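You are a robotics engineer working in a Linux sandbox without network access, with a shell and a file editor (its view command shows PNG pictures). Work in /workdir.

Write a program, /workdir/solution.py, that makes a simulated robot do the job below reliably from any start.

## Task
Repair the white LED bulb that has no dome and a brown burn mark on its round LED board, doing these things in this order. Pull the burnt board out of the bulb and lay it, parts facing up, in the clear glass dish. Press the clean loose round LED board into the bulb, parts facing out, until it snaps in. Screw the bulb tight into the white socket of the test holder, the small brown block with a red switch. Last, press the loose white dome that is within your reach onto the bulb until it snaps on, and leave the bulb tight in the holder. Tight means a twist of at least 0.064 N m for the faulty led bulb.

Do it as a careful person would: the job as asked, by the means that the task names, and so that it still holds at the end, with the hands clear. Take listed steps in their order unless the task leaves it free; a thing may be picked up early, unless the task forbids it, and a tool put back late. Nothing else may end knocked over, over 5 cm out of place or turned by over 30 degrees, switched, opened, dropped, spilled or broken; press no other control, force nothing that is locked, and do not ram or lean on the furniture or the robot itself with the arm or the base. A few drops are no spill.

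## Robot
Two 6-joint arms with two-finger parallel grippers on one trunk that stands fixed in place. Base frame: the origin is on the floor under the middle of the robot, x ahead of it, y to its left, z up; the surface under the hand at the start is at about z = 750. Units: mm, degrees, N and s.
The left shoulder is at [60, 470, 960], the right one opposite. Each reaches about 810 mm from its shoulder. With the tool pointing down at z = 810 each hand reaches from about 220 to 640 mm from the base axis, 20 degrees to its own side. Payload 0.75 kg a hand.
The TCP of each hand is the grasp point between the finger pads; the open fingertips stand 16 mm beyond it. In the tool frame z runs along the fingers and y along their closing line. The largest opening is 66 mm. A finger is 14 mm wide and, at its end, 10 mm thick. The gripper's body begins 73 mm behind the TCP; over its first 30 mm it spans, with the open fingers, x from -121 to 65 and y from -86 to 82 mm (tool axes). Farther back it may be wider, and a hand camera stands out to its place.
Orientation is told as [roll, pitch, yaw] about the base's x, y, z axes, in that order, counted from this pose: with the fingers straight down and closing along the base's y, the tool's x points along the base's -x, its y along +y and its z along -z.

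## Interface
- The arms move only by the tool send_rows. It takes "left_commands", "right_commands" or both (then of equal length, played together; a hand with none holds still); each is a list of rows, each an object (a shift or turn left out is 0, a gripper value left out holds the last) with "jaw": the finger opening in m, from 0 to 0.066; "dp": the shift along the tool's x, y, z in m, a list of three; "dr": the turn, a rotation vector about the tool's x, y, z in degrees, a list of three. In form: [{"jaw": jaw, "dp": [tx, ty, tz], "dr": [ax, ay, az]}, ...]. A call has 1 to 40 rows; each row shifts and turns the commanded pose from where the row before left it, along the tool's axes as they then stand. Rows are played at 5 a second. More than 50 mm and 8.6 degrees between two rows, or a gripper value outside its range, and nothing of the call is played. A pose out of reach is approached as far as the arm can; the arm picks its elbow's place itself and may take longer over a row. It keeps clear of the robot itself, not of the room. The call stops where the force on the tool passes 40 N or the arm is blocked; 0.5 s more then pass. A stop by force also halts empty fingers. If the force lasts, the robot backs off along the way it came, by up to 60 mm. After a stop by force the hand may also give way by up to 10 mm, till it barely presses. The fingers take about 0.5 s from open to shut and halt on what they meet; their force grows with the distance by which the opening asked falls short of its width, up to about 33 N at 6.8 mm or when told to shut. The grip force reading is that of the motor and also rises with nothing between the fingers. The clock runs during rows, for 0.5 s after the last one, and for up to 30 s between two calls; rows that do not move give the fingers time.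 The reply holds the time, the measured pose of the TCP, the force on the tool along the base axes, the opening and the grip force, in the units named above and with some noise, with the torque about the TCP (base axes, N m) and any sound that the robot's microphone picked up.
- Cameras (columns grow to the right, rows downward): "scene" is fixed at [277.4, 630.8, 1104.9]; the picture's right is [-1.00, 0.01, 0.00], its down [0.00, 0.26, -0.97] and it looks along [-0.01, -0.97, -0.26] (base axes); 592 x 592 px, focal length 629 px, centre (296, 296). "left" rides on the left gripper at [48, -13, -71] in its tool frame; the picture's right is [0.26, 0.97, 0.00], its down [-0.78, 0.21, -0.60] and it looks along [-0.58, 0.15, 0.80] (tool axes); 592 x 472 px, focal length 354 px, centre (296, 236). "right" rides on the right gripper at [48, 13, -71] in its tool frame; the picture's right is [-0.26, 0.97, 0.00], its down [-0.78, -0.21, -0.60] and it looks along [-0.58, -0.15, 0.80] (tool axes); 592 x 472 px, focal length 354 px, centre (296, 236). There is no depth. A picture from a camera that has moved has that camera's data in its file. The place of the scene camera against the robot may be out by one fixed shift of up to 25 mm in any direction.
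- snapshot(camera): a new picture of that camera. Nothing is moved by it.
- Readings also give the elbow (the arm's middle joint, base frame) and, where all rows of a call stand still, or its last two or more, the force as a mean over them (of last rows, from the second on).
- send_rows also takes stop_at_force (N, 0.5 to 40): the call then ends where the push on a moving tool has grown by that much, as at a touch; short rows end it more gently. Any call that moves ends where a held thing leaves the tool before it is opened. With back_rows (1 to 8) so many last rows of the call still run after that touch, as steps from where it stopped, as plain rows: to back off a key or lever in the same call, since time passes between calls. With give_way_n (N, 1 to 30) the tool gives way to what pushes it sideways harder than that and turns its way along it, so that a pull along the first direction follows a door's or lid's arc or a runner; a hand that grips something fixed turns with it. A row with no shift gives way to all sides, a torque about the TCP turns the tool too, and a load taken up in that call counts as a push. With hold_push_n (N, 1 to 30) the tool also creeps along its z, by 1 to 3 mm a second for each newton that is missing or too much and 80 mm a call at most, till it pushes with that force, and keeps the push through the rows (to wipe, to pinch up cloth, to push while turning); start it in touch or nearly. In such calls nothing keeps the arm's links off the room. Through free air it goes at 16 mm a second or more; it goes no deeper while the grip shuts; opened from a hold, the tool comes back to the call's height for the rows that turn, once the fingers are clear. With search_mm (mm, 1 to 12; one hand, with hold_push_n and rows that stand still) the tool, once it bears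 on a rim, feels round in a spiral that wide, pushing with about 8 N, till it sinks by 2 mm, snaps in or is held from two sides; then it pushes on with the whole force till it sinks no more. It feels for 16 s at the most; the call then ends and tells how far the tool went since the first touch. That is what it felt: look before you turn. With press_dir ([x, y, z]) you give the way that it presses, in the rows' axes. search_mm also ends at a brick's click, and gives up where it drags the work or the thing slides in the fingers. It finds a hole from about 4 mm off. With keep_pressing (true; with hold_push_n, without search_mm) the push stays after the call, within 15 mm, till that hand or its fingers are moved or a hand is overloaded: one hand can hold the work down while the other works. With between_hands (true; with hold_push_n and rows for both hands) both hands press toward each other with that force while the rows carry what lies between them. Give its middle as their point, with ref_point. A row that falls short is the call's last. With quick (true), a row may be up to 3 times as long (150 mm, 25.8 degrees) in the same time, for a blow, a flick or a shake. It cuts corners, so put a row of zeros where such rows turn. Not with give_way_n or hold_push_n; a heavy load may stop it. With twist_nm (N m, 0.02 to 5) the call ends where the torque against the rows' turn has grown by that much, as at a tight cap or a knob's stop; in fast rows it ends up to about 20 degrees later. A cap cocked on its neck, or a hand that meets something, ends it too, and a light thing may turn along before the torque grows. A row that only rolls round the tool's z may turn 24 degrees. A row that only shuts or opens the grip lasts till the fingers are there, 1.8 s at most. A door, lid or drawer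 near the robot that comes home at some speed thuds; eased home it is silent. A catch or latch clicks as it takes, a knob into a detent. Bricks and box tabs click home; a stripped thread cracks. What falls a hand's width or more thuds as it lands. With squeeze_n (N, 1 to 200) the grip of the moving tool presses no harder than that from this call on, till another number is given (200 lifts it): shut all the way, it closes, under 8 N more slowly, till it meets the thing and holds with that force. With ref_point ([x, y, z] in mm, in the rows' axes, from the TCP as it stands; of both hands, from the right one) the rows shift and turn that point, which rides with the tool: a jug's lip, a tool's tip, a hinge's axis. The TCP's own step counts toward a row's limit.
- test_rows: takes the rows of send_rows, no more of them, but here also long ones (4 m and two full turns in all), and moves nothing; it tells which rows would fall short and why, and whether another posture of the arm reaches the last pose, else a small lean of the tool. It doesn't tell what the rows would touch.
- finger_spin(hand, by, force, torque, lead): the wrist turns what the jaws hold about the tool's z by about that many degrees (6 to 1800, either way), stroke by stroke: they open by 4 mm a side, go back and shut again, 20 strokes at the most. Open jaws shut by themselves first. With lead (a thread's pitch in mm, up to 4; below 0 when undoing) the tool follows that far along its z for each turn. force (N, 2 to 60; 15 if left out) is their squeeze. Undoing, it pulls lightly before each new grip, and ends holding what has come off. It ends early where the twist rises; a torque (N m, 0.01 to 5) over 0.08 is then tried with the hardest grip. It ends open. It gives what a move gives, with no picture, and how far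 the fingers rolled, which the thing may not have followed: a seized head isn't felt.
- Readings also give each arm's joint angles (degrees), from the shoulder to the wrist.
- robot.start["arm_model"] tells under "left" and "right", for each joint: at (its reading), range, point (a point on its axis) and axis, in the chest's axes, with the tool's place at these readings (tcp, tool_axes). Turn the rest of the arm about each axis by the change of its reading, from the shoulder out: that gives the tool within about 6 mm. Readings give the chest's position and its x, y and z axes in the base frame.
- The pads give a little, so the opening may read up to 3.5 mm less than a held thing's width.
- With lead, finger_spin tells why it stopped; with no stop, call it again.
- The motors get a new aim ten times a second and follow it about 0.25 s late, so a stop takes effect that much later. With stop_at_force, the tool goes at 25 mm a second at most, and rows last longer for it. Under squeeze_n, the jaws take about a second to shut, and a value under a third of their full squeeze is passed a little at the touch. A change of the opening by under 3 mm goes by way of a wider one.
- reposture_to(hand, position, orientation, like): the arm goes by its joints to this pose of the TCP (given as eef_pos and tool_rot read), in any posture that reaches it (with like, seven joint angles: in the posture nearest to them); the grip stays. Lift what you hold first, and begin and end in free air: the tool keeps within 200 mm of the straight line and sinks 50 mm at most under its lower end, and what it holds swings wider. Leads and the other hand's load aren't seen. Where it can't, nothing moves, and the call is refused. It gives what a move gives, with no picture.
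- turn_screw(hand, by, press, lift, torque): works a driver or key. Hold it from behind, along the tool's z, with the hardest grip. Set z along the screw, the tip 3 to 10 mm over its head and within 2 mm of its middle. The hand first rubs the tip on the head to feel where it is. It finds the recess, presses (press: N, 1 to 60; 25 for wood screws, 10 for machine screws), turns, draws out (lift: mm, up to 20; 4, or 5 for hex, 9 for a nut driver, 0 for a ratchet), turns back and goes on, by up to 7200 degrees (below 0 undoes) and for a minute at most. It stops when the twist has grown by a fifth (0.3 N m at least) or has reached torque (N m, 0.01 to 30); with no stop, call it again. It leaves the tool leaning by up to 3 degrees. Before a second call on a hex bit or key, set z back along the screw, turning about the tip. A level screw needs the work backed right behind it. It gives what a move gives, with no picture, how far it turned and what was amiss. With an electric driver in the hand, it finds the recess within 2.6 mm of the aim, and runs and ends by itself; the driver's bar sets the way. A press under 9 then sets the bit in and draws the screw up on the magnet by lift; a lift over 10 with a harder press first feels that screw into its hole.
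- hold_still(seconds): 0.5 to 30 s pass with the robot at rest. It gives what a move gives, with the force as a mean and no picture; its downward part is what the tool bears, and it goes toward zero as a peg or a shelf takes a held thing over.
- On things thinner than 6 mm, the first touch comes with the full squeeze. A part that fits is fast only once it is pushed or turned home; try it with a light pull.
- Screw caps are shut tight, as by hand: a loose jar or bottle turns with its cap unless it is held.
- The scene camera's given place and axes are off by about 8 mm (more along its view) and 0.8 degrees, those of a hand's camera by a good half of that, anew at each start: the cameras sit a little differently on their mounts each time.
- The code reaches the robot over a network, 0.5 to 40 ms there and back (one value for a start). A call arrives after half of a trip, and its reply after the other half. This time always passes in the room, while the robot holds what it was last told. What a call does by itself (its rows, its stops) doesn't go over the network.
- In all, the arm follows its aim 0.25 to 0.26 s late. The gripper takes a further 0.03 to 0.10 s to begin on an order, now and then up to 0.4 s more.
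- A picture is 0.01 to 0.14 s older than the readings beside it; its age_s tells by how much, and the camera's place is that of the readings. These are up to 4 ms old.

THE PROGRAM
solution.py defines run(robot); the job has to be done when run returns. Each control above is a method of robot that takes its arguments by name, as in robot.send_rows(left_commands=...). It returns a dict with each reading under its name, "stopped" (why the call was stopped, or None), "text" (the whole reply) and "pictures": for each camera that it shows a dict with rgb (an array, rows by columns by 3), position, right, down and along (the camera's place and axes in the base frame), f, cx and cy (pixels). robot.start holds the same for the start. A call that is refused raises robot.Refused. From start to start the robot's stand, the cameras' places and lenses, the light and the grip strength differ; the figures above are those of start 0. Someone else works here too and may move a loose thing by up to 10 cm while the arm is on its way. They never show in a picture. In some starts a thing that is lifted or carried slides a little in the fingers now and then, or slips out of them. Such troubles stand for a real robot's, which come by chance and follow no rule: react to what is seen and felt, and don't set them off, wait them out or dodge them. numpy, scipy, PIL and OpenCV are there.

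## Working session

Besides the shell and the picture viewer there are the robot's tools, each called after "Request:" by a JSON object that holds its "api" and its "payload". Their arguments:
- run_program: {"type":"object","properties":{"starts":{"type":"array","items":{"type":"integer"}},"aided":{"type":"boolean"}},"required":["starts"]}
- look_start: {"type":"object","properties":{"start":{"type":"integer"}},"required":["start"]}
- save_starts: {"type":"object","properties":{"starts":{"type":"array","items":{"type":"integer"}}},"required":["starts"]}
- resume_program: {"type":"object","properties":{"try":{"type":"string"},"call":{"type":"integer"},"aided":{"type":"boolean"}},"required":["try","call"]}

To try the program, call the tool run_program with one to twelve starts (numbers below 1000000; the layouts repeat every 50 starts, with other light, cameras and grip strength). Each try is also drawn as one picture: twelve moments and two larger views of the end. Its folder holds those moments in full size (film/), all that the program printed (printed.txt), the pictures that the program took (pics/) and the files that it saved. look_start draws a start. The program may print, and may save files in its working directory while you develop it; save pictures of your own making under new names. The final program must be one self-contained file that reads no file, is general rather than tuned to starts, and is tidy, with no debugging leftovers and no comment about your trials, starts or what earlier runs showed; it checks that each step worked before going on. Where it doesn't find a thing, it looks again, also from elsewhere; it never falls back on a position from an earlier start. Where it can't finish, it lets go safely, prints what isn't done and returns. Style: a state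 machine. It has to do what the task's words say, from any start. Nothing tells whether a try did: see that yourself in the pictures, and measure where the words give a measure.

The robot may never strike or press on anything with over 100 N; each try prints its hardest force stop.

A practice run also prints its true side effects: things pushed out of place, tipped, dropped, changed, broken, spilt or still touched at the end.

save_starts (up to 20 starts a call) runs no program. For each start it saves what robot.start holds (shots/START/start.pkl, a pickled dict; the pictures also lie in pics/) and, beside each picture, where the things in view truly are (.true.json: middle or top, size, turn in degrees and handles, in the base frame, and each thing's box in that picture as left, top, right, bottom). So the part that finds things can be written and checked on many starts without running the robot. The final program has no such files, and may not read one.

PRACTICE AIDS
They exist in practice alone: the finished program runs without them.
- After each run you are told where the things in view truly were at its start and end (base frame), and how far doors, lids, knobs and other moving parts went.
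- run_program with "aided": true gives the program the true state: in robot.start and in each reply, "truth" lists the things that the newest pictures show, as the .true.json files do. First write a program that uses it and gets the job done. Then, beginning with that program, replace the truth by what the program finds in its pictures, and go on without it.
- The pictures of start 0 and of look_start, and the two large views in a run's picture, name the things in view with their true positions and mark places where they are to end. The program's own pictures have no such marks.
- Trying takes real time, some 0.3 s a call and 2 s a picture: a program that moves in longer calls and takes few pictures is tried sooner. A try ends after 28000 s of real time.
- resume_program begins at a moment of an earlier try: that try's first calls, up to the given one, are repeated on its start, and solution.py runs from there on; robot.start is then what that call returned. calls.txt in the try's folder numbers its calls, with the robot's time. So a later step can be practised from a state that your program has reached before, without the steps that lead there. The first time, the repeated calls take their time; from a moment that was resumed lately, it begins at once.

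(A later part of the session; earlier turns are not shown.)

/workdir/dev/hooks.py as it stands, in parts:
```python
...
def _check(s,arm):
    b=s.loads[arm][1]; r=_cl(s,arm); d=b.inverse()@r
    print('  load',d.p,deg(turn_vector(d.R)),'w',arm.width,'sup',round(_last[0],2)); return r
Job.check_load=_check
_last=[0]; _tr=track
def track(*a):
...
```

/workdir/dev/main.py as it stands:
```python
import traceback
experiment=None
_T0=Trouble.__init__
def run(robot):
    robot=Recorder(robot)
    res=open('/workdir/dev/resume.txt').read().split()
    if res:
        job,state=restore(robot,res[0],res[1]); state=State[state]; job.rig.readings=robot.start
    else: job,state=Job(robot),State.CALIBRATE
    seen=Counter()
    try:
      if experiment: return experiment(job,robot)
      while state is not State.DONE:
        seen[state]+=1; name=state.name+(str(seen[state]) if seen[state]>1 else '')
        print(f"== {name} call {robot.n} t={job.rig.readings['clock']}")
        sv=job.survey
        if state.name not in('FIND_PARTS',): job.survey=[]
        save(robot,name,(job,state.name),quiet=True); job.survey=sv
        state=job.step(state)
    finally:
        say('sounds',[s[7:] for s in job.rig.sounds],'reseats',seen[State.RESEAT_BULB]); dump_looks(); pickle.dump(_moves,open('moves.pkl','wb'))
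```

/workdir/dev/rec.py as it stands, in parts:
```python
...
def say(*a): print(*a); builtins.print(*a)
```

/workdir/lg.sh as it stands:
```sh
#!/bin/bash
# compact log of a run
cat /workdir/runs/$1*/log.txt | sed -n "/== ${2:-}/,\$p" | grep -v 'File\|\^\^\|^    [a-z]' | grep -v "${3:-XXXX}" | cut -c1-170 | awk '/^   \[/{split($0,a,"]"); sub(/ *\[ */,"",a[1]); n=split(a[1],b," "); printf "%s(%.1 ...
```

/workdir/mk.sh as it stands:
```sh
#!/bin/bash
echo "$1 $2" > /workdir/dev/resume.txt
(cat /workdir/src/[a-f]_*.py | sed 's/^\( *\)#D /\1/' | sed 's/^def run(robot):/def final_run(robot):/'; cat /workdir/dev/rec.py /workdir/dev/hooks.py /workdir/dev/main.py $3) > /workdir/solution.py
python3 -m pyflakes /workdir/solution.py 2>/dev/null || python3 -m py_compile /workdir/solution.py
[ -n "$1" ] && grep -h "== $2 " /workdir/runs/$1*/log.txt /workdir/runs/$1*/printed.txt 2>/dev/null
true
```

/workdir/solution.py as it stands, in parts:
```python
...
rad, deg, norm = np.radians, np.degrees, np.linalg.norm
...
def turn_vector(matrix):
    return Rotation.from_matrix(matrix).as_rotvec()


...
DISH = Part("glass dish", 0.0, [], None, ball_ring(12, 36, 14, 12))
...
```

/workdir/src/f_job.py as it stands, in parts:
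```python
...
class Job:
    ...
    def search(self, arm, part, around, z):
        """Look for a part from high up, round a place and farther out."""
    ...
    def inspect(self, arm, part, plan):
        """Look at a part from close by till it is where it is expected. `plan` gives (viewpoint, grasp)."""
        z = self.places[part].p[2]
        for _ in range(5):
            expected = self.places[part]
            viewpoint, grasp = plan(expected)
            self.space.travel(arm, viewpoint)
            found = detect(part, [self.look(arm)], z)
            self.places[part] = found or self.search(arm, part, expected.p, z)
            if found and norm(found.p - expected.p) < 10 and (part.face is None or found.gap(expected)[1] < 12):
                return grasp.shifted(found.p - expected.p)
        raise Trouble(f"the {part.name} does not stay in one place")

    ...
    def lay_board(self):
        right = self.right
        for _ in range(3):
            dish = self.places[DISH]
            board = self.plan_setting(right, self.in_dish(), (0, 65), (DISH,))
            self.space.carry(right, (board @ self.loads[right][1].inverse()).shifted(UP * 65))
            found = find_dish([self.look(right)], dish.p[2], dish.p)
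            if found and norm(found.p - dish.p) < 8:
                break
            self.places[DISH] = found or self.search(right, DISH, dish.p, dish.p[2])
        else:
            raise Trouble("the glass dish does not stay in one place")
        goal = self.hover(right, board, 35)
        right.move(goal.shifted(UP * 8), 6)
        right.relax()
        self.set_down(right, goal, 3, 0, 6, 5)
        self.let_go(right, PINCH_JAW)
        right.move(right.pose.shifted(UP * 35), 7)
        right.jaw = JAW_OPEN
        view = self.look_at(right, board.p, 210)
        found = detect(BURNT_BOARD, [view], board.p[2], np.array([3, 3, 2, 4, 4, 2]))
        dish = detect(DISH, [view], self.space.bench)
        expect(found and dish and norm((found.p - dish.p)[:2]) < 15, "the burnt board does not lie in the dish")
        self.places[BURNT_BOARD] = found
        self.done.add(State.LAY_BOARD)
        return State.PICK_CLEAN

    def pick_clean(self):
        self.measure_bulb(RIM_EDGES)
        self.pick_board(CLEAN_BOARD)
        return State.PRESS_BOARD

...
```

Request:
{"api": "run_program", "payload": {"starts": [69,50]}}

```text
start 69: the program ran to its end; ended at 346 s after 337 calls; force stops 0; side effects: none; picture: runs/050_start69/film.png
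truly, at the start (base frame, mm): faulty led bulb middle [420.0, 0.0, 786.0], turned -90.0 degrees; faulty led board middle [420.0, 0.0, 827.0], turned -90.0 degrees; glass dish middle [420.0, -200.0, 763.0], turned -90.0 degrees; bulb test holder middle [597.0, 170.0, 775.0], turned -90.0 degrees; bulb diffuser middle [410.0, 120.0, 768.0], turned -90.0 degrees; new led board middle [400.0, -100.0, 757.0], turned -90.0 degrees; bulb test switch middle [596.0, 136.0, 778.0], turned to -12.0 degrees (shut -12.0, open 12.0); black crocodile clip middle [573.0, -89.0, 754.0], turned 176.0 degrees; bulb test holder cord middle [591.0, 279.0, 767.0]; green hook clip middle [589.0, -45.0, 753.0], turned 99.0 degrees; yellow hook clip middle [601.0, -43.0, 753.0], turned 96.0 degrees; red hook clip middle [615.0, -54.0, 753.0], turned 103.0 degrees; usb lead socket middle [627.0, -26.0, 754.0], turned 95.0 degrees; hot air wand middle [674.0, 210.0, 780.0], turned 90.0 degrees; green hook clip lead middle [671.0, -200.0, 752.0]; red lead plug middle [637.0, -55.0, 754.0], turned 104.0 degrees
truly, at the end (base frame, mm): faulty led bulb middle [597.0, 200.0, 812.0], turned 99.0 degrees; faulty led board middle [423.0, -196.0, 761.0], turned -86.0 degrees; glass dish middle [420.0, -200.0, 763.0], turned -90.0 degrees; bulb test holder middle [597.0, 170.0, 775.0], turned -90.0 degrees; bulb diffuser middle [597.0, 200.0, 868.0], turned -90.0 degrees; bulb test holder plug middle [615.0, 352.0, 781.0], turned 0.0 degrees; bulb test holder cord middle [591.0, 279.0, 767.0]; driver chip middle [583.0, -520.0, 751.0], turned -50.0 degrees; red tester clip middle [634.0, -398.0, 755.0], turned -98.0 degrees; red probe lead middle [605.0, -538.0, 753.0]; black tester clip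 middle [646.0, -340.0, 755.0], turned -56.0 degrees; red probe plug middle [645.0, -426.0, 754.0], turned -98.0 degrees; black probe lead middle [646.0, -431.0, 754.0]
truly, parts that move: bulb test switch turns from -12 (shut) to 12 (open) degrees: -12 at the start, -12 to -12 on the way, -12 at the end; white cupboard door turns from 0 (shut) to 100 (open) degrees: 0 at the start, 0 to 0 on the way, 0 at the end

start 50: the program ran to its end; ended at 338 s after 333 calls; force stops 0; side effects: none; picture: runs/050_start50/film.png
truly, at the start (base frame, mm): faulty led bulb middle [320.0, -50.0, 786.0], turned -90.0 degrees; faulty led board middle [320.0, -50.0, 827.0], turned -90.0 degrees; glass dish middle [320.0, -250.0, 763.0], turned -90.0 degrees; bulb test holder middle [497.0, 119.0, 775.0], turned -90.0 degrees; bulb diffuser middle [310.0, 70.0, 768.0], turned -90.0 degrees; bulb test switch middle [496.0, 86.0, 778.0], turned to -12.0 degrees (shut -12.0, open 12.0); new led board middle [300.0, -150.0, 757.0], turned -90.0 degrees; bulb test holder cord middle [491.0, 229.0, 767.0]; black crocodile clip middle [473.0, -139.0, 754.0], turned 176.0 degrees; green hook clip middle [489.0, -95.0, 753.0], turned 99.0 degrees; hot air wand middle [574.0, 160.0, 780.0], turned 90.0 degrees; red hook clip middle [515.0, -104.0, 753.0], turned 103.0 degrees; bulb test holder plug middle [515.0, 302.0, 781.0], turned 0.0 degrees; green hook clip lead middle [571.0, -250.0, 752.0]; yellow hook clip lead middle [575.0, -247.0, 752.0]; red hook clip lead middle [584.0, -250.0, 752.0]
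truly, at the end (base frame, mm): faulty led bulb middle [497.0, 150.0, 812.0], turned 161.0 degrees; faulty led board middle [322.0, -248.0, 761.0], turned -86.0 degrees; glass dish middle [320.0, -250.0, 763.0], turned -90.0 degrees; bulb test holder middle [497.0, 119.0, 775.0], turned -90.0 degrees; bulb diffuser middle [497.0, 150.0, 868.0], turned -93.0 degrees; bulb test holder cord middle [491.0, 229.0, 767.0]; red tester clip middle [534.0, -448.0, 755.0], turned -98.0 degrees; black tester clip middle [546.0, -391.0, 755.0], turned -56.0 degrees; driver chip middle [483.0, -570.0, 751.0], turned -50.0 degrees; red probe plug middle [545.0, -476.0, 754.0], turned -98.0 degrees; black probe lead middle [546.0, -481.0, 754.0]; black probe plug middle [574.0, -403.0, 754.0], turned -56.0 degrees; red probe lead middle [505.0, -588.0, 753.0]; black crocodile clip middle [473.0, -139.0, 754.0], turned 176.0 degrees; green hook clip lead middle [571.0, -250.0, 752.0]; yellow hook clip lead middle [575.0, -247.0, 752.0]
truly, parts that move: bulb test switch turns from -12 (shut) to 12 (open) degrees: -12 at the start, -12 to -12 on the way, -12 at the end
```

```bash
cd /workdir; cp solution.py solution_v1.py; python3 - <<'E'
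p='src/f_job.py'; s=open(p).read()
s=s.replace('''            self.places[part] = found or self.search(arm, part, expected.p, z)
''','''            self.places[part] = found or self.search(arm, part, expected.p, z)
            #D if not found or norm(found.p - expected.p) > 10: say('moved', part.name, bool(found), self.places[part].p - expected.p)
''')
s=s.replace('''            self.places[DISH] = found or self.search(right, DISH, dish.p, dish.p[2])
''','''            self.places[DISH] = found or self.search(right, DISH, dish.p, dish.p[2])
            #D say('moved dish', bool(found), self.places[DISH].p - dish.p)
''')
open(p,'w').write(s)
p='dev/hooks.py'; s=open(p).read()
s=s.replace("""'sup',round(_last[0],2)); return r""","""'sup',round(_last[0],2))
    if norm(d.p)>3.5 or deg(norm(turn_vector(d.R)))>4: say('slid',s.loads[arm][0].name,d.p,deg(turn_vector(d.R)).round())
    return r""")
open(p,'w').write(s)
E
./mk.sh
```

```text
(no output)
```

Request:
{"api": "run_program", "payload": {"starts": [51,52,53,54,55,56,57,58,59,60,61,62], "aided": true}}

```text
start 51: the program ran to its end; ended at 351 s after 353 calls; force stops 0; side effects: none; picture: runs/051_start51/film.png
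truly, at the start (base frame, mm): faulty led bulb middle [420.0, 0.0, 786.0], turned -90.0 degrees; faulty led board middle [420.0, 0.0, 827.0], turned -90.0 degrees; glass dish middle [420.0, -200.0, 763.0], turned -90.0 degrees; bulb test holder middle [597.0, 169.0, 775.0], turned -90.0 degrees; new led board middle [400.0, -100.0, 757.0], turned -90.0 degrees; black crocodile clip middle [573.0, -89.0, 754.0], turned 176.0 degrees; bulb diffuser middle [410.0, 120.0, 768.0], turned -90.0 degrees; green hook clip middle [589.0, -45.0, 753.0], turned 99.0 degrees; yellow hook clip middle [601.0, -43.0, 753.0], turned 96.0 degrees; red hook clip middle [615.0, -54.0, 753.0], turned 103.0 degrees; red lead plug middle [637.0, -55.0, 754.0], turned 104.0 degrees; usb lead socket middle [627.0, -26.0, 754.0], turned 95.0 degrees; green hook clip lead middle [671.0, -200.0, 752.0]; yellow hook clip lead middle [675.0, -197.0, 752.0]; red hook clip lead middle [684.0, -200.0, 752.0]; black tester clip middle [646.0, -341.0, 755.0], turned -56.0 degrees
truly, at the end (base frame, mm): faulty led bulb middle [597.0, 200.0, 812.0], turned 94.0 degrees; faulty led board middle [420.0, -197.0, 761.0], turned -89.0 degrees; glass dish middle [420.0, -200.0, 763.0], turned -90.0 degrees; bulb test holder middle [597.0, 169.0, 775.0], turned -90.0 degrees; bulb diffuser middle [597.0, 200.0, 868.0], turned -90.0 degrees; bulb test holder plug middle [615.0, 352.0, 781.0], turned 0.0 degrees; bulb test holder cord middle [591.0, 279.0, 767.0]; driver chip middle [583.0, -520.0, 751.0], turned -50.0 degrees; red tester clip middle [634.0, -398.0, 755.0], turned -98.0 degrees; red probe lead middle [605.0, -538.0, 753.0]; black tester clip middle [646.0, -341.0, 755.0], turned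 -56.0 degrees; red probe plug middle [645.0, -426.0, 754.0], turned -98.0 degrees; black probe lead middle [646.0, -431.0, 754.0]
truly, parts that move: bulb test switch turns from -12 (shut) to 12 (open) degrees: -12 at the start, -12 to -12 on the way, -12 at the end
sounds ['pop', 'snap', 'snap'] reseats 0

start 52: the program ran to its end; ended at 370 s after 344 calls; force stops 0; side effects: none; picture: runs/051_start52/film.png
truly, at the start (base frame, mm): faulty led bulb middle [320.0, 0.0, 786.0], turned -90.0 degrees; faulty led board middle [320.0, 0.0, 827.0], turned -90.0 degrees; glass dish middle [320.0, -200.0, 763.0], turned -90.0 degrees; bulb test holder middle [497.0, 170.0, 775.0], turned -90.0 degrees; bulb diffuser middle [310.0, 120.0, 768.0], turned -90.0 degrees; new led board middle [300.0, -100.0, 757.0], turned -90.0 degrees; bulb test switch middle [496.0, 136.0, 778.0], turned to -12.0 degrees (shut -12.0, open 12.0); black crocodile clip middle [473.0, -89.0, 754.0], turned 176.0 degrees; bulb test holder cord middle [491.0, 279.0, 767.0]; green hook clip middle [489.0, -45.0, 753.0], turned 99.0 degrees; yellow hook clip middle [501.0, -43.0, 753.0], turned 96.0 degrees; red hook clip middle [515.0, -54.0, 753.0], turned 103.0 degrees; hot air wand middle [574.0, 210.0, 780.0], turned 90.0 degrees; red lead plug middle [537.0, -55.0, 754.0], turned 104.0 degrees; usb lead socket middle [527.0, -26.0, 754.0], turned 95.0 degrees; bulb test holder plug middle [515.0, 352.0, 781.0], turned 0.0 degrees
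truly, at the end (base frame, mm): faulty led bulb middle [497.0, 200.0, 812.0], turned 48.0 degrees; faulty led board middle [323.0, -198.0, 761.0], turned -89.0 degrees; glass dish middle [320.0, -200.0, 763.0], turned -90.0 degrees; bulb test holder middle [497.0, 170.0, 775.0], turned -90.0 degrees; bulb diffuser middle [497.0, 200.0, 868.0], turned -71.0 degrees; bulb test holder plug middle [515.0, 352.0, 781.0], turned 0.0 degrees; bulb test holder cord middle [491.0, 279.0, 767.0]; driver chip middle [483.0, -520.0, 751.0], turned -50.0 degrees; red tester clip middle [534.0, -398.0, 755.0], turned -98.0 degrees; black tester clip middle [546.0, -340.0, 755.0], turned -56.0 degrees; red probe plug middle [545.0, -426.0, 754.0], turned -98.0 degrees; black probe lead middle [546.0, -431.0, 754.0]; red probe lead middle [505.0, -538.0, 753.0]; black probe plug middle [574.0, -352.0, 754.0], turned -56.0 degrees; bulb test switch middle [496.0, 136.0, 778.0], turned to -12.0 degrees (shut -12.0, open 12.0); red test probe middle [544.0, -554.0, 755.0], turned 97.0 degrees
truly, parts that move: bulb test switch turns from -12 (shut) to 12 (open) degrees: -12 at the start, -12 to -12 on the way, -12 at the end
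Could not screw the bulb tight: the bulb does not show in the socket.
sounds ['pop', 'snap', 'snap'] reseats 0

start 53: the program ran to its end; ended at 364 s after 347 calls; force stops 0; side effects: none; picture: runs/051_start53/film.png
truly, at the start (base frame, mm): faulty led bulb middle [420.0, 50.0, 786.0], turned -90.0 degrees; faulty led board middle [420.0, 50.0, 827.0], turned -90.0 degrees; glass dish middle [420.0, -150.0, 763.0], turned -90.0 degrees; bulb test holder middle [597.0, 220.0, 775.0], turned -90.0 degrees; new led board middle [400.0, -50.0, 757.0], turned -90.0 degrees; black crocodile clip middle [573.0, -39.0, 754.0], turned 176.0 degrees; bulb diffuser middle [410.0, 170.0, 768.0], turned -90.0 degrees; green hook clip middle [589.0, 5.0, 753.0], turned 99.0 degrees; yellow hook clip middle [601.0, 7.0, 753.0], turned 96.0 degrees; red hook clip middle [615.0, -4.0, 753.0], turned 103.0 degrees; usb lead socket middle [627.0, 24.0, 754.0], turned 95.0 degrees; red lead plug middle [637.0, -5.0, 754.0], turned 104.0 degrees; green hook clip lead middle [671.0, -150.0, 752.0]; yellow hook clip lead middle [675.0, -147.0, 752.0]; red hook clip lead middle [684.0, -149.0, 752.0]; black crocodile clip lead middle [691.0, -133.0, 753.0]
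truly, at the end (base frame, mm): faulty led bulb middle [597.0, 250.0, 812.0], turned 113.0 degrees; faulty led board middle [423.0, -147.0, 761.0], turned -88.0 degrees; glass dish middle [420.0, -150.0, 763.0], turned -90.0 degrees; bulb test holder middle [597.0, 220.0, 775.0], turned -90.0 degrees; bulb diffuser middle [597.0, 250.0, 868.0], turned -90.0 degrees; bulb test holder cord middle [591.0, 329.0, 767.0]; driver chip middle [583.0, -470.0, 751.0], turned -50.0 degrees; bulb test holder plug middle [615.0, 402.0, 781.0], turned 0.0 degrees; red probe lead middle [605.0, -488.0, 753.0]; red tester clip middle [634.0, -348.0, 755.0], turned -98.0 degrees; tweezers middle [579.0, -578.0, 755.0], turned 76.0 degrees; black probe lead middle [646.0, -381.0, 754.0]; red probe plug middle [645.0, -376.0, 754.0], turned -98.0 degrees; bulb test switch middle [596.0, 186.0, 778.0], turned to -12.0 degrees (shut -12.0, open 12.0); tweezer leaf middle [581.0, -591.0, 754.0], turned to -0.0 degrees (shut 0.0, open 4.0)
truly, parts that move: bulb test switch turns from -12 (shut) to 12 (open) degrees: -12 at the start, -12 to -12 on the way, -12 at the end; white cupboard door turns from 0 (shut) to 100 (open) degrees: 0 at the start, 0 to 0 on the way, 0 at the end; tweezer leaf turns from 0 (shut) to 4 (open) degrees: -0 at the start, -0 to -0 on the way, -0 at the end
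sounds ['pop', 'snap', 'snap'] reseats 0

start 54: the program ran to its end; ended at 345 s after 322 calls; force stops 0; side effects: none; picture: runs/051_start54/film.png
truly, at the start (base frame, mm): faulty led bulb middle [370.0, 50.0, 786.0], turned -90.0 degrees; faulty led board middle [370.0, 50.0, 827.0], turned -90.0 degrees; glass dish middle [370.0, -150.0, 763.0], turned -90.0 degrees; bulb test holder middle [547.0, 219.0, 775.0], turned -90.0 degrees; bulb diffuser middle [360.0, 170.0, 768.0], turned -90.0 degrees; bulb test switch middle [546.0, 186.0, 778.0], turned to -12.0 degrees (shut -12.0, open 12.0); new led board middle [350.0, -50.0, 757.0], turned -90.0 degrees; bulb test holder cord middle [541.0, 329.0, 767.0]; hot air wand middle [624.0, 260.0, 780.0], turned 90.0 degrees; bulb test holder plug middle [565.0, 402.0, 781.0], turned 0.0 degrees; green hook clip middle [539.0, 5.0, 753.0], turned 99.0 degrees; black crocodile clip middle [523.0, -39.0, 754.0], turned 176.0 degrees; usb lead socket middle [577.0, 24.0, 754.0], turned 95.0 degrees; yellow hook clip middle [551.0, 7.0, 753.0], turned 96.0 degrees; red hook clip middle [565.0, -4.0, 753.0], turned 103.0 degrees; red lead plug middle [587.0, -5.0, 754.0], turned 104.0 degrees
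truly, at the end (base frame, mm): faulty led bulb middle [547.0, 250.0, 812.0], turned 170.0 degrees; faulty led board middle [372.0, -148.0, 761.0], turned -89.0 degrees; glass dish middle [370.0, -150.0, 763.0], turned -90.0 degrees; bulb test holder middle [547.0, 219.0, 775.0], turned -90.0 degrees; bulb diffuser middle [547.0, 250.0, 868.0], turned -90.0 degrees; bulb test holder cord middle [541.0, 329.0, 767.0]; bulb test holder plug middle [565.0, 402.0, 781.0], turned 0.0 degrees; driver chip middle [533.0, -470.0, 751.0], turned -50.0 degrees; red probe lead middle [555.0, -488.0, 753.0]; red tester clip middle [584.0, -348.0, 755.0], turned -98.0 degrees; bulb test switch middle [546.0, 186.0, 778.0], turned to -12.0 degrees (shut -12.0, open 12.0); black probe lead middle [596.0, -381.0, 754.0]; red probe plug middle [595.0, -376.0, 754.0], turned -98.0 degrees; tweezers middle [529.0, -578.0, 755.0], turned 76.0 degrees; tweezer leaf middle [531.0, -591.0, 754.0], turned to -0.0 degrees (shut 0.0, open 4.0); black tester clip middle [596.0, -291.0, 755.0], turned -56.0 degrees
truly, parts that move: bulb test switch turns from -12 (shut) to 12 (open) degrees: -12 at the start, -12 to -12 on the way, -12 at the end; white cupboard door turns from 0 (shut) to 100 (open) degrees: 0 at the start, 0 to 0 on the way, 0 at the end; tweezer leaf turns from 0 (shut) to 4 (open) degrees: -0 at the start, -0 to -0 on the way, -0 at the end
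sounds ['pop', 'snap', 'snap'] reseats 0

start 55: the program ran to its end; ended at 375 s after 364 calls; force stops 0; side effects: none; picture: runs/051_start55/film.png
truly, at the start (base frame, mm): faulty led bulb middle [370.0, 0.0, 786.0], turned -90.0 degrees; faulty led board middle [370.0, 0.0, 827.0], turned -90.0 degrees; glass dish middle [370.0, -200.0, 763.0], turned -90.0 degrees; bulb test holder middle [547.0, 170.0, 775.0], turned -90.0 degrees; bulb diffuser middle [360.0, 120.0, 768.0], turned -90.0 degrees; new led board middle [350.0, -100.0, 757.0], turned -90.0 degrees; bulb test switch middle [546.0, 136.0, 778.0], turned to -12.0 degrees (shut -12.0, open 12.0); black crocodile clip middle [523.0, -89.0, 754.0], turned 176.0 degrees; green hook clip middle [539.0, -45.0, 753.0], turned 99.0 degrees; yellow hook clip middle [551.0, -43.0, 753.0], turned 96.0 degrees; bulb test holder cord middle [541.0, 279.0, 767.0]; red hook clip middle [565.0, -54.0, 753.0], turned 103.0 degrees; red lead plug middle [587.0, -55.0, 754.0], turned 104.0 degrees; hot air wand middle [624.0, 210.0, 780.0], turned 90.0 degrees; usb lead socket middle [577.0, -26.0, 754.0], turned 95.0 degrees; green hook clip lead middle [621.0, -200.0, 752.0]
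truly, at the end (base frame, mm): faulty led bulb middle [547.0, 200.0, 812.0], turned 157.0 degrees; faulty led board middle [374.0, -198.0, 761.0], turned -90.0 degrees; glass dish middle [370.0, -200.0, 763.0], turned -90.0 degrees; bulb test holder middle [547.0, 170.0, 775.0], turned -90.0 degrees; bulb diffuser middle [547.0, 200.0, 868.0], turned -90.0 degrees; bulb test holder cord middle [541.0, 279.0, 767.0]; driver chip middle [533.0, -520.0, 751.0], turned -50.0 degrees; red tester clip middle [584.0, -398.0, 755.0], turned -98.0 degrees; red probe lead middle [555.0, -538.0, 753.0]; black tester clip middle [596.0, -340.0, 755.0], turned -56.0 degrees; red probe plug middle [595.0, -426.0, 754.0], turned -98.0 degrees; black probe lead middle [596.0, -431.0, 754.0]; bulb test switch middle [546.0, 136.0, 778.0], turned to -12.0 degrees (shut -12.0, open 12.0); black probe plug middle [624.0, -352.0, 754.0], turned -56.0 degrees; tweezers middle [529.0, -628.0, 755.0], turned 76.0 degrees; tweezer leaf middle [531.0, -641.0, 754.0], turned to -0.0 degrees (shut 0.0, open 4.0)
truly, parts that move: bulb test switch turns from -12 (shut) to 12 (open) degrees: -12 at the start, -12 to -12 on the way, -12 at the end; tweezer leaf turns from 0 (shut) to 4 (open) degrees: -0 at the start, -0 to -0 on the way, -0 at the end
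sounds ['pop', 'snap', 'snap'] reseats 1

start 56: the program ran to its end; ended at 347 s after 327 calls; force stops 0; side effects: none; picture: runs/051_start56/film.png
truly, at the start (base frame, mm): faulty led bulb middle [320.0, -50.0, 786.0], turned -90.0 degrees; faulty led board middle [320.0, -50.0, 827.0], turned -90.0 degrees; glass dish middle [320.0, -250.0, 763.0], turned -90.0 degrees; bulb test holder middle [497.0, 119.0, 775.0], turned -90.0 degrees; bulb diffuser middle [310.0, 70.0, 768.0], turned -90.0 degrees; new led board middle [300.0, -150.0, 757.0], turned -90.0 degrees; black crocodile clip middle [473.0, -139.0, 754.0], turned 176.0 degrees; green hook clip middle [489.0, -95.0, 753.0], turned 99.0 degrees; bulb test switch middle [496.0, 86.0, 778.0], turned to -12.0 degrees (shut -12.0, open 12.0); yellow hook clip middle [501.0, -93.0, 753.0], turned 96.0 degrees; red hook clip middle [515.0, -104.0, 753.0], turned 103.0 degrees; usb lead socket middle [527.0, -76.0, 754.0], turned 95.0 degrees; red lead plug middle [537.0, -105.0, 754.0], turned 104.0 degrees; bulb test holder cord middle [491.0, 229.0, 767.0]; green hook clip lead middle [571.0, -250.0, 752.0]; yellow hook clip lead middle [575.0, -247.0, 752.0]
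truly, at the end (base frame, mm): faulty led bulb middle [497.0, 150.0, 812.0], turned 172.0 degrees; faulty led board middle [321.0, -248.0, 761.0], turned -88.0 degrees; glass dish middle [320.0, -250.0, 763.0], turned -90.0 degrees; bulb test holder middle [497.0, 119.0, 775.0], turned -90.0 degrees; bulb diffuser middle [497.0, 150.0, 868.0], turned -31.0 degrees; red tester clip middle [534.0, -448.0, 755.0], turned -98.0 degrees; black tester clip middle [546.0, -391.0, 755.0], turned -56.0 degrees; driver chip middle [483.0, -570.0, 751.0], turned -50.0 degrees; red probe plug middle [545.0, -476.0, 754.0], turned -98.0 degrees; black probe lead middle [546.0, -481.0, 754.0]; black probe plug middle [574.0, -403.0, 754.0], turned -56.0 degrees; red probe lead middle [505.0, -588.0, 753.0]; black crocodile clip middle [473.0, -139.0, 754.0], turned 176.0 degrees; green hook clip lead middle [571.0, -250.0, 752.0]; yellow hook clip lead middle [575.0, -247.0, 752.0]; red hook clip lead middle [584.0, -250.0, 752.0]
truly, parts that move: bulb test switch turns from -12 (shut) to 12 (open) degrees: -12 at the start, -12 to -12 on the way, -12 at the end
slid dome [ 1.2 -1.3  0.3] [-4. -8.  0.]
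sounds ['pop', 'snap', 'snap'] reseats 0

start 57: the program ran to its end; ended at 268 s after 278 calls; force stops 0; side effects: none; picture: runs/051_start57/film.png
truly, at the start (base frame, mm): faulty led bulb middle [420.0, 0.0, 786.0], turned -90.0 degrees; faulty led board middle [420.0, 0.0, 827.0], turned -90.0 degrees; glass dish middle [420.0, -200.0, 763.0], turned -90.0 degrees; bulb test holder middle [597.0, 170.0, 775.0], turned -90.0 degrees; new led board middle [400.0, -100.0, 757.0], turned -90.0 degrees; bulb diffuser middle [410.0, 120.0, 768.0], turned -90.0 degrees; black crocodile clip middle [573.0, -89.0, 754.0], turned 176.0 degrees; green hook clip middle [589.0, -45.0, 753.0], turned 99.0 degrees; yellow hook clip middle [601.0, -43.0, 753.0], turned 96.0 degrees; red hook clip middle [615.0, -54.0, 753.0], turned 103.0 degrees; usb lead socket middle [627.0, -26.0, 754.0], turned 95.0 degrees; red lead plug middle [637.0, -55.0, 754.0], turned 104.0 degrees; green hook clip lead middle [671.0, -200.0, 752.0]; yellow hook clip lead middle [675.0, -197.0, 752.0]; bulb test switch middle [596.0, 136.0, 778.0], turned to -12.0 degrees (shut -12.0, open 12.0); red hook clip lead middle [684.0, -199.0, 752.0]
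truly, at the end (base frame, mm): faulty led bulb middle [419.0, -3.0, 786.0], turned -88.0 degrees; faulty led board middle [423.0, -198.0, 761.0], turned -88.0 degrees; glass dish middle [420.0, -200.0, 763.0], turned -90.0 degrees; bulb test holder middle [597.0, 170.0, 775.0], turned -90.0 degrees; bulb diffuser middle [410.0, 120.0, 768.0], turned -90.0 degrees; new led board middle [400.0, -100.0, 757.0], turned -90.0 degrees; bulb test holder plug middle [615.0, 352.0, 781.0], turned 0.0 degrees; bulb test holder cord middle [591.0, 279.0, 767.0]; driver chip middle [583.0, -520.0, 751.0], turned -50.0 degrees; red tester clip middle [634.0, -398.0, 755.0], turned -98.0 degrees; red probe lead middle [605.0, -538.0, 753.0]; black tester clip middle [646.0, -340.0, 755.0], turned -56.0 degrees; red probe plug middle [645.0, -426.0, 754.0], turned -98.0 degrees; black probe lead middle [646.0, -431.0, 754.0]
truly, parts that move: bulb test switch turns from -12 (shut) to 12 (open) degrees: -12 at the start, -12 to -12 on the way, -12 at the end
moved clean board False [-0.5 -0.3  0.2]
moved clean board False [-0.3  0.5 -0. ]
moved clean board False [ 0.1 -0.3  0. ]
moved clean board False [-0.  -0.1  0. ]
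moved clean board False [ 0.1 -0.2 -0. ]
Could not pick up the clean board: the clean board does not stay in one place.
moved clean board False [-0.2  0.1  0.2]
moved clean board False [ 0.3  0.  -0. ]
moved clean board False [ 0.  -0.1  0. ]
moved clean board False [-0.   0.1  0. ]
moved clean board False [0.2 0.2 0. ]
Could not pick up the clean board: the clean board does not stay in one place.
moved clean board False [-0.  -0.3  0.2]
moved clean board False [-0.2 -0.2 -0. ]
moved clean board False [-0.2  0.1 -0. ]
moved clean board False [-0.3  0.2  0. ]
moved clean board False [ 0.5 -0.1 -0. ]
Could not pick up the clean board: the clean board does not stay in one place.
moved clean board False [0.1 0.2 0.2]
moved clean board False [ 0.1 -0.2  0. ]
moved clean board False [-0.3  0.1 -0. ]
moved clean board False [ 0. -0. -0.]
moved clean board False [ 0.2  0.1 -0. ]
Could not pick up the clean board: the clean board does not stay in one place.
Not done: press the clean board into the bulb.
Not done: set the bulb in the socket.
Not done: screw the bulb tight.
Not done: press the dome onto the bulb.
sounds ['pop'] reseats 0

start 58: the program ran to its end; ended at 342 s after 331 calls; force stops 0; side effects: none; picture: runs/051_start58/film.png
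truly, at the start (base frame, mm): faulty led bulb middle [320.0, 0.0, 786.0], turned -90.0 degrees; faulty led board middle [320.0, 0.0, 827.0], turned -90.0 degrees; glass dish middle [320.0, -200.0, 763.0], turned -90.0 degrees; bulb test holder middle [497.0, 170.0, 775.0], turned -90.0 degrees; bulb diffuser middle [310.0, 120.0, 768.0], turned -90.0 degrees; new led board middle [300.0, -100.0, 757.0], turned -90.0 degrees; bulb test switch middle [496.0, 136.0, 778.0], turned to -12.0 degrees (shut -12.0, open 12.0); black crocodile clip middle [473.0, -89.0, 754.0], turned 176.0 degrees; green hook clip middle [489.0, -45.0, 753.0], turned 99.0 degrees; yellow hook clip middle [501.0, -43.0, 753.0], turned 96.0 degrees; red hook clip middle [515.0, -54.0, 753.0], turned 103.0 degrees; bulb test holder cord middle [491.0, 279.0, 767.0]; hot air wand middle [574.0, 210.0, 780.0], turned 90.0 degrees; red lead plug middle [537.0, -55.0, 754.0], turned 104.0 degrees; usb lead socket middle [527.0, -26.0, 754.0], turned 95.0 degrees; green hook clip lead middle [571.0, -200.0, 752.0]
truly, at the end (base frame, mm): faulty led bulb middle [497.0, 200.0, 812.0], turned 164.0 degrees; faulty led board middle [323.0, -198.0, 761.0], turned -86.0 degrees; glass dish middle [320.0, -200.0, 763.0], turned -90.0 degrees; bulb test holder middle [497.0, 170.0, 775.0], turned -90.0 degrees; bulb diffuser middle [497.0, 200.0, 868.0], turned -96.0 degrees; bulb test holder plug middle [515.0, 352.0, 781.0], turned 0.0 degrees; bulb test holder cord middle [491.0, 279.0, 767.0]; driver chip middle [483.0, -520.0, 751.0], turned -50.0 degrees; red tester clip middle [534.0, -398.0, 755.0], turned -98.0 degrees; black tester clip middle [546.0, -340.0, 755.0], turned -56.0 degrees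; red probe plug middle [545.0, -426.0, 754.0], turned -98.0 degrees; black probe lead middle [546.0, -431.0, 754.0]; red probe lead middle [505.0, -538.0, 753.0]; black probe plug middle [574.0, -352.0, 754.0], turned -56.0 degrees; bulb test switch middle [496.0, 136.0, 778.0], turned to -12.0 degrees (shut -12.0, open 12.0); red test probe middle [544.0, -554.0, 755.0], turned 97.0 degrees
truly, parts that move: bulb test switch turns from -12 (shut) to 12 (open) degrees: -12 at the start, -12 to -12 on the way, -12 at the end
Could not screw the bulb tight: the bulb does not show in the socket.
sounds ['pop', 'snap', 'snap'] reseats 0

start 59: the program ran to its end; ended at 393 s after 391 calls; force stops 0; side effects: none; picture: runs/051_start59/film.png
truly, at the start (base frame, mm): faulty led bulb middle [420.0, 50.0, 786.0], turned -90.0 degrees; faulty led board middle [420.0, 50.0, 827.0], turned -90.0 degrees; glass dish middle [420.0, -150.0, 763.0], turned -90.0 degrees; bulb test holder middle [597.0, 219.0, 775.0], turned -90.0 degrees; new led board middle [400.0, -50.0, 757.0], turned -90.0 degrees; bulb diffuser middle [410.0, 170.0, 768.0], turned -90.0 degrees; black crocodile clip middle [573.0, -39.0, 754.0], turned 176.0 degrees; green hook clip middle [589.0, 5.0, 753.0], turned 99.0 degrees; yellow hook clip middle [601.0, 7.0, 753.0], turned 96.0 degrees; bulb test switch middle [596.0, 186.0, 778.0], turned to -12.0 degrees (shut -12.0, open 12.0); red hook clip middle [615.0, -4.0, 753.0], turned 103.0 degrees; green hook clip lead middle [671.0, -150.0, 752.0]; black tester clip middle [646.0, -291.0, 755.0], turned -56.0 degrees; bulb test holder cord middle [591.0, 329.0, 767.0]; yellow hook clip lead middle [675.0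, -147.0, 752.0]; red lead plug middle [637.0, -5.0, 754.0], turned 104.0 degrees
truly, at the end (base frame, mm): faulty led bulb middle [597.0, 250.0, 812.0], turned 96.0 degrees; faulty led board middle [420.0, -149.0, 761.0], turned -90.0 degrees; glass dish middle [420.0, -150.0, 763.0], turned -90.0 degrees; bulb test holder middle [597.0, 219.0, 775.0], turned -90.0 degrees; bulb diffuser middle [597.0, 250.0, 868.0], turned -89.0 degrees; bulb test holder cord middle [591.0, 329.0, 767.0]; bulb test holder plug middle [615.0, 402.0, 781.0], turned 0.0 degrees; driver chip middle [583.0, -470.0, 751.0], turned -50.0 degrees; red probe lead middle [605.0, -488.0, 753.0]; bulb test switch middle [596.0, 186.0, 778.0], turned to -12.0 degrees (shut -12.0, open 12.0); red tester clip middle [634.0, -348.0, 755.0], turned -98.0 degrees; tweezers middle [579.0, -578.0, 755.0], turned 76.0 degrees; tweezer leaf middle [581.0, -591.0, 754.0], turned to -0.0 degrees (shut 0.0, open 4.0); black probe lead middle [646.0, -381.0, 754.0]; red probe plug middle [645.0, -376.0, 754.0], turned -98.0 degrees
truly, parts that move: bulb test switch turns from -12 (shut) to 12 (open) degrees: -12 at the start, -12 to -12 on the way, -12 at the end; tweezer leaf turns from 0 (shut) to 4 (open) degrees: -0 at the start, -0 to -0 on the way, -0 at the end; white cupboard door turns from 0 (shut) to 100 (open) degrees: 0 at the start, 0 to 0 on the way, 0 at the end
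slid bulb [ 0.9 -0.2 -7.3] [-1. -1. -4.]
sounds ['pop', 'snap', 'snap'] reseats 1

start 60: the program ran to its end; ended at 351 s after 333 calls; force stops 0; side effects: none; picture: runs/051_start60/film.png
truly, at the start (base frame, mm): faulty led bulb middle [370.0, 50.0, 786.0], turned -90.0 degrees; faulty led board middle [370.0, 50.0, 827.0], turned -90.0 degrees; glass dish middle [370.0, -150.0, 763.0], turned -90.0 degrees; bulb test holder middle [547.0, 220.0, 775.0], turned -90.0 degrees; new led board middle [350.0, -50.0, 757.0], turned -90.0 degrees; black crocodile clip middle [523.0, -39.0, 754.0], turned 176.0 degrees; green hook clip middle [539.0, 5.0, 753.0], turned 99.0 degrees; yellow hook clip middle [551.0, 7.0, 753.0], turned 96.0 degrees; bulb diffuser middle [360.0, 170.0, 768.0], turned -90.0 degrees; red hook clip middle [565.0, -4.0, 753.0], turned 103.0 degrees; usb lead socket middle [577.0, 24.0, 754.0], turned 95.0 degrees; red lead plug middle [587.0, -5.0, 754.0], turned 104.0 degrees; green hook clip lead middle [621.0, -150.0, 752.0]; yellow hook clip lead middle [625.0, -147.0, 752.0]; red hook clip lead middle [634.0, -149.0, 752.0]; black crocodile clip lead middle [641.0, -133.0, 753.0]
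truly, at the end (base frame, mm): faulty led bulb middle [547.0, 250.0, 812.0], turned 99.0 degrees; faulty led board middle [372.0, -149.0, 761.0], turned -89.0 degrees; glass dish middle [370.0, -150.0, 763.0], turned -90.0 degrees; bulb test holder middle [547.0, 220.0, 775.0], turned -90.0 degrees; bulb diffuser middle [547.0, 250.0, 868.0], turned -90.0 degrees; bulb test holder cord middle [541.0, 329.0, 767.0]; driver chip middle [533.0, -470.0, 751.0], turned -50.0 degrees; red probe lead middle [555.0, -488.0, 753.0]; bulb test switch middle [546.0, 186.0, 778.0], turned to -12.0 degrees (shut -12.0, open 12.0); red tester clip middle [584.0, -348.0, 755.0], turned -98.0 degrees; black probe lead middle [596.0, -381.0, 754.0]; red probe plug middle [595.0, -376.0, 754.0], turned -98.0 degrees; tweezers middle [529.0, -578.0, 755.0], turned 76.0 degrees; tweezer leaf middle [531.0, -591.0, 754.0], turned to -0.0 degrees (shut 0.0, open 4.0); black tester clip middle [596.0, -290.0, 755.0], turned -56.0 degrees; red test probe middle [594.0, -504.0, 755.0], turned 97.0 degrees
truly, parts that move: bulb test switch turns from -12 (shut) to 12 (open) degrees: -12 at the start, -12 to -12 on the way, -12 at the end; tweezer leaf turns from 0 (shut) to 4 (open) degrees: -0 at the start, -0 to -0 on the way, -0 at the end
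sounds ['pop', 'snap', 'snap'] reseats 0

start 61: the program ran to its end; ended at 358 s after 344 calls; force stops 0; side effects: none; picture: runs/051_start61/film.png
truly, at the start (base frame, mm): faulty led bulb middle [370.0, 0.0, 786.0], turned -90.0 degrees; faulty led board middle [370.0, 0.0, 827.0], turned -90.0 degrees; glass dish middle [370.0, -200.0, 763.0], turned -90.0 degrees; bulb test holder middle [547.0, 170.0, 775.0], turned -90.0 degrees; bulb diffuser middle [360.0, 120.0, 768.0], turned -90.0 degrees; new led board middle [350.0, -100.0, 757.0], turned -90.0 degrees; bulb test switch middle [546.0, 136.0, 778.0], turned to -12.0 degrees (shut -12.0, open 12.0); black crocodile clip middle [523.0, -89.0, 754.0], turned 176.0 degrees; bulb test holder cord middle [541.0, 279.0, 767.0]; green hook clip middle [539.0, -45.0, 753.0], turned 99.0 degrees; yellow hook clip middle [551.0, -43.0, 753.0], turned 96.0 degrees; red hook clip middle [565.0, -54.0, 753.0], turned 103.0 degrees; hot air wand middle [624.0, 210.0, 780.0], turned 90.0 degrees; bulb test holder plug middle [565.0, 352.0, 781.0], turned 0.0 degrees; red lead plug middle [587.0, -55.0, 754.0], turned 104.0 degrees; usb lead socket middle [577.0, -26.0, 754.0], turned 95.0 degrees
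truly, at the end (base frame, mm): faulty led bulb middle [547.0, 200.0, 812.0], turned 111.0 degrees; faulty led board middle [370.0, -200.0, 761.0], turned -89.0 degrees; glass dish middle [370.0, -200.0, 763.0], turned -90.0 degrees; bulb test holder middle [547.0, 170.0, 775.0], turned -90.0 degrees; bulb diffuser middle [547.0, 200.0, 868.0], turned -90.0 degrees; bulb test holder cord middle [541.0, 279.0, 767.0]; driver chip middle [533.0, -520.0, 751.0], turned -50.0 degrees; red tester clip middle [584.0, -398.0, 755.0], turned -98.0 degrees; red probe lead middle [555.0, -538.0, 753.0]; black tester clip middle [596.0, -340.0, 755.0], turned -56.0 degrees; red probe plug middle [595.0, -426.0, 754.0], turned -98.0 degrees; black probe lead middle [596.0, -431.0, 754.0]; bulb test switch middle [546.0, 136.0, 778.0], turned to -12.0 degrees (shut -12.0, open 12.0); black probe plug middle [624.0, -352.0, 754.0], turned -56.0 degrees; tweezers middle [529.0, -628.0, 755.0], turned 76.0 degrees; tweezer leaf middle [531.0, -641.0, 754.0], turned to -0.0 degrees (shut 0.0, open 4.0)
truly, parts that move: bulb test switch turns from -12 (shut) to 12 (open) degrees: -12 at the start, -12 to -12 on the way, -12 at the end; white cupboard door turns from 0 (shut) to 100 (open) degrees: 0 at the start, 0 to 0 on the way, 0 at the end; tweezer leaf turns from 0 (shut) to 4 (open) degrees: -0 at the start, -0 to -0 on the way, -0 at the end
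sounds ['pop', 'snap', 'snap'] reseats 0

start 62: the program ran to its end; ended at 358 s after 341 calls; force stops 0; side effects: none; picture: runs/051_start62/film.png
truly, at the start (base frame, mm): faulty led bulb middle [320.0, -50.0, 786.0], turned -90.0 degrees; faulty led board middle [320.0, -50.0, 827.0], turned -90.0 degrees; glass dish middle [320.0, -250.0, 763.0], turned -90.0 degrees; bulb test holder middle [497.0, 119.0, 775.0], turned -90.0 degrees; bulb diffuser middle [310.0, 70.0, 768.0], turned -90.0 degrees; bulb test switch middle [496.0, 86.0, 778.0], turned to -12.0 degrees (shut -12.0, open 12.0); new led board middle [300.0, -150.0, 757.0], turned -90.0 degrees; bulb test holder cord middle [491.0, 229.0, 767.0]; black crocodile clip middle [473.0, -139.0, 754.0], turned 176.0 degrees; hot air wand middle [574.0, 160.0, 780.0], turned 90.0 degrees; bulb test holder plug middle [515.0, 302.0, 781.0], turned 0.0 degrees; green hook clip middle [489.0, -95.0, 753.0], turned 99.0 degrees; green hook clip lead middle [571.0, -250.0, 752.0]; black tester clip middle [546.0, -391.0, 755.0], turned -56.0 degrees; yellow hook clip lead middle [575.0, -247.0, 752.0]; red hook clip lead middle [584.0, -250.0, 752.0]
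truly, at the end (base frame, mm): faulty led bulb middle [497.0, 150.0, 812.0], turned 147.0 degrees; faulty led board middle [323.0, -246.0, 761.0], turned -89.0 degrees; glass dish middle [320.0, -250.0, 763.0], turned -90.0 degrees; bulb test holder middle [497.0, 119.0, 775.0], turned -90.0 degrees; bulb diffuser middle [497.0, 150.0, 868.0], turned -91.0 degrees; bulb test holder cord middle [491.0, 229.0, 767.0]; red tester clip middle [534.0, -448.0, 755.0], turned -98.0 degrees; black tester clip middle [546.0, -391.0, 755.0], turned -56.0 degrees; driver chip middle [483.0, -570.0, 751.0], turned -50.0 degrees; red probe plug middle [545.0, -476.0, 754.0], turned -98.0 degrees; black probe lead middle [546.0, -481.0, 754.0]; black probe plug middle [574.0, -403.0, 754.0], turned -56.0 degrees; red probe lead middle [505.0, -588.0, 753.0]; green hook clip lead middle [571.0, -250.0, 752.0]; yellow hook clip lead middle [575.0, -247.0, 752.0]; red hook clip lead middle [584.0, -250.0, 752.0]
truly, parts that move: bulb test switch turns from -12 (shut) to 12 (open) degrees: -12 at the start, -12 to -12 on the way, -12 at the end
slid dome [ 0.7  0.4 -0.2] [ 5. -6.  0.]
sounds ['pop', 'snap', 'snap'] reseats 0
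```

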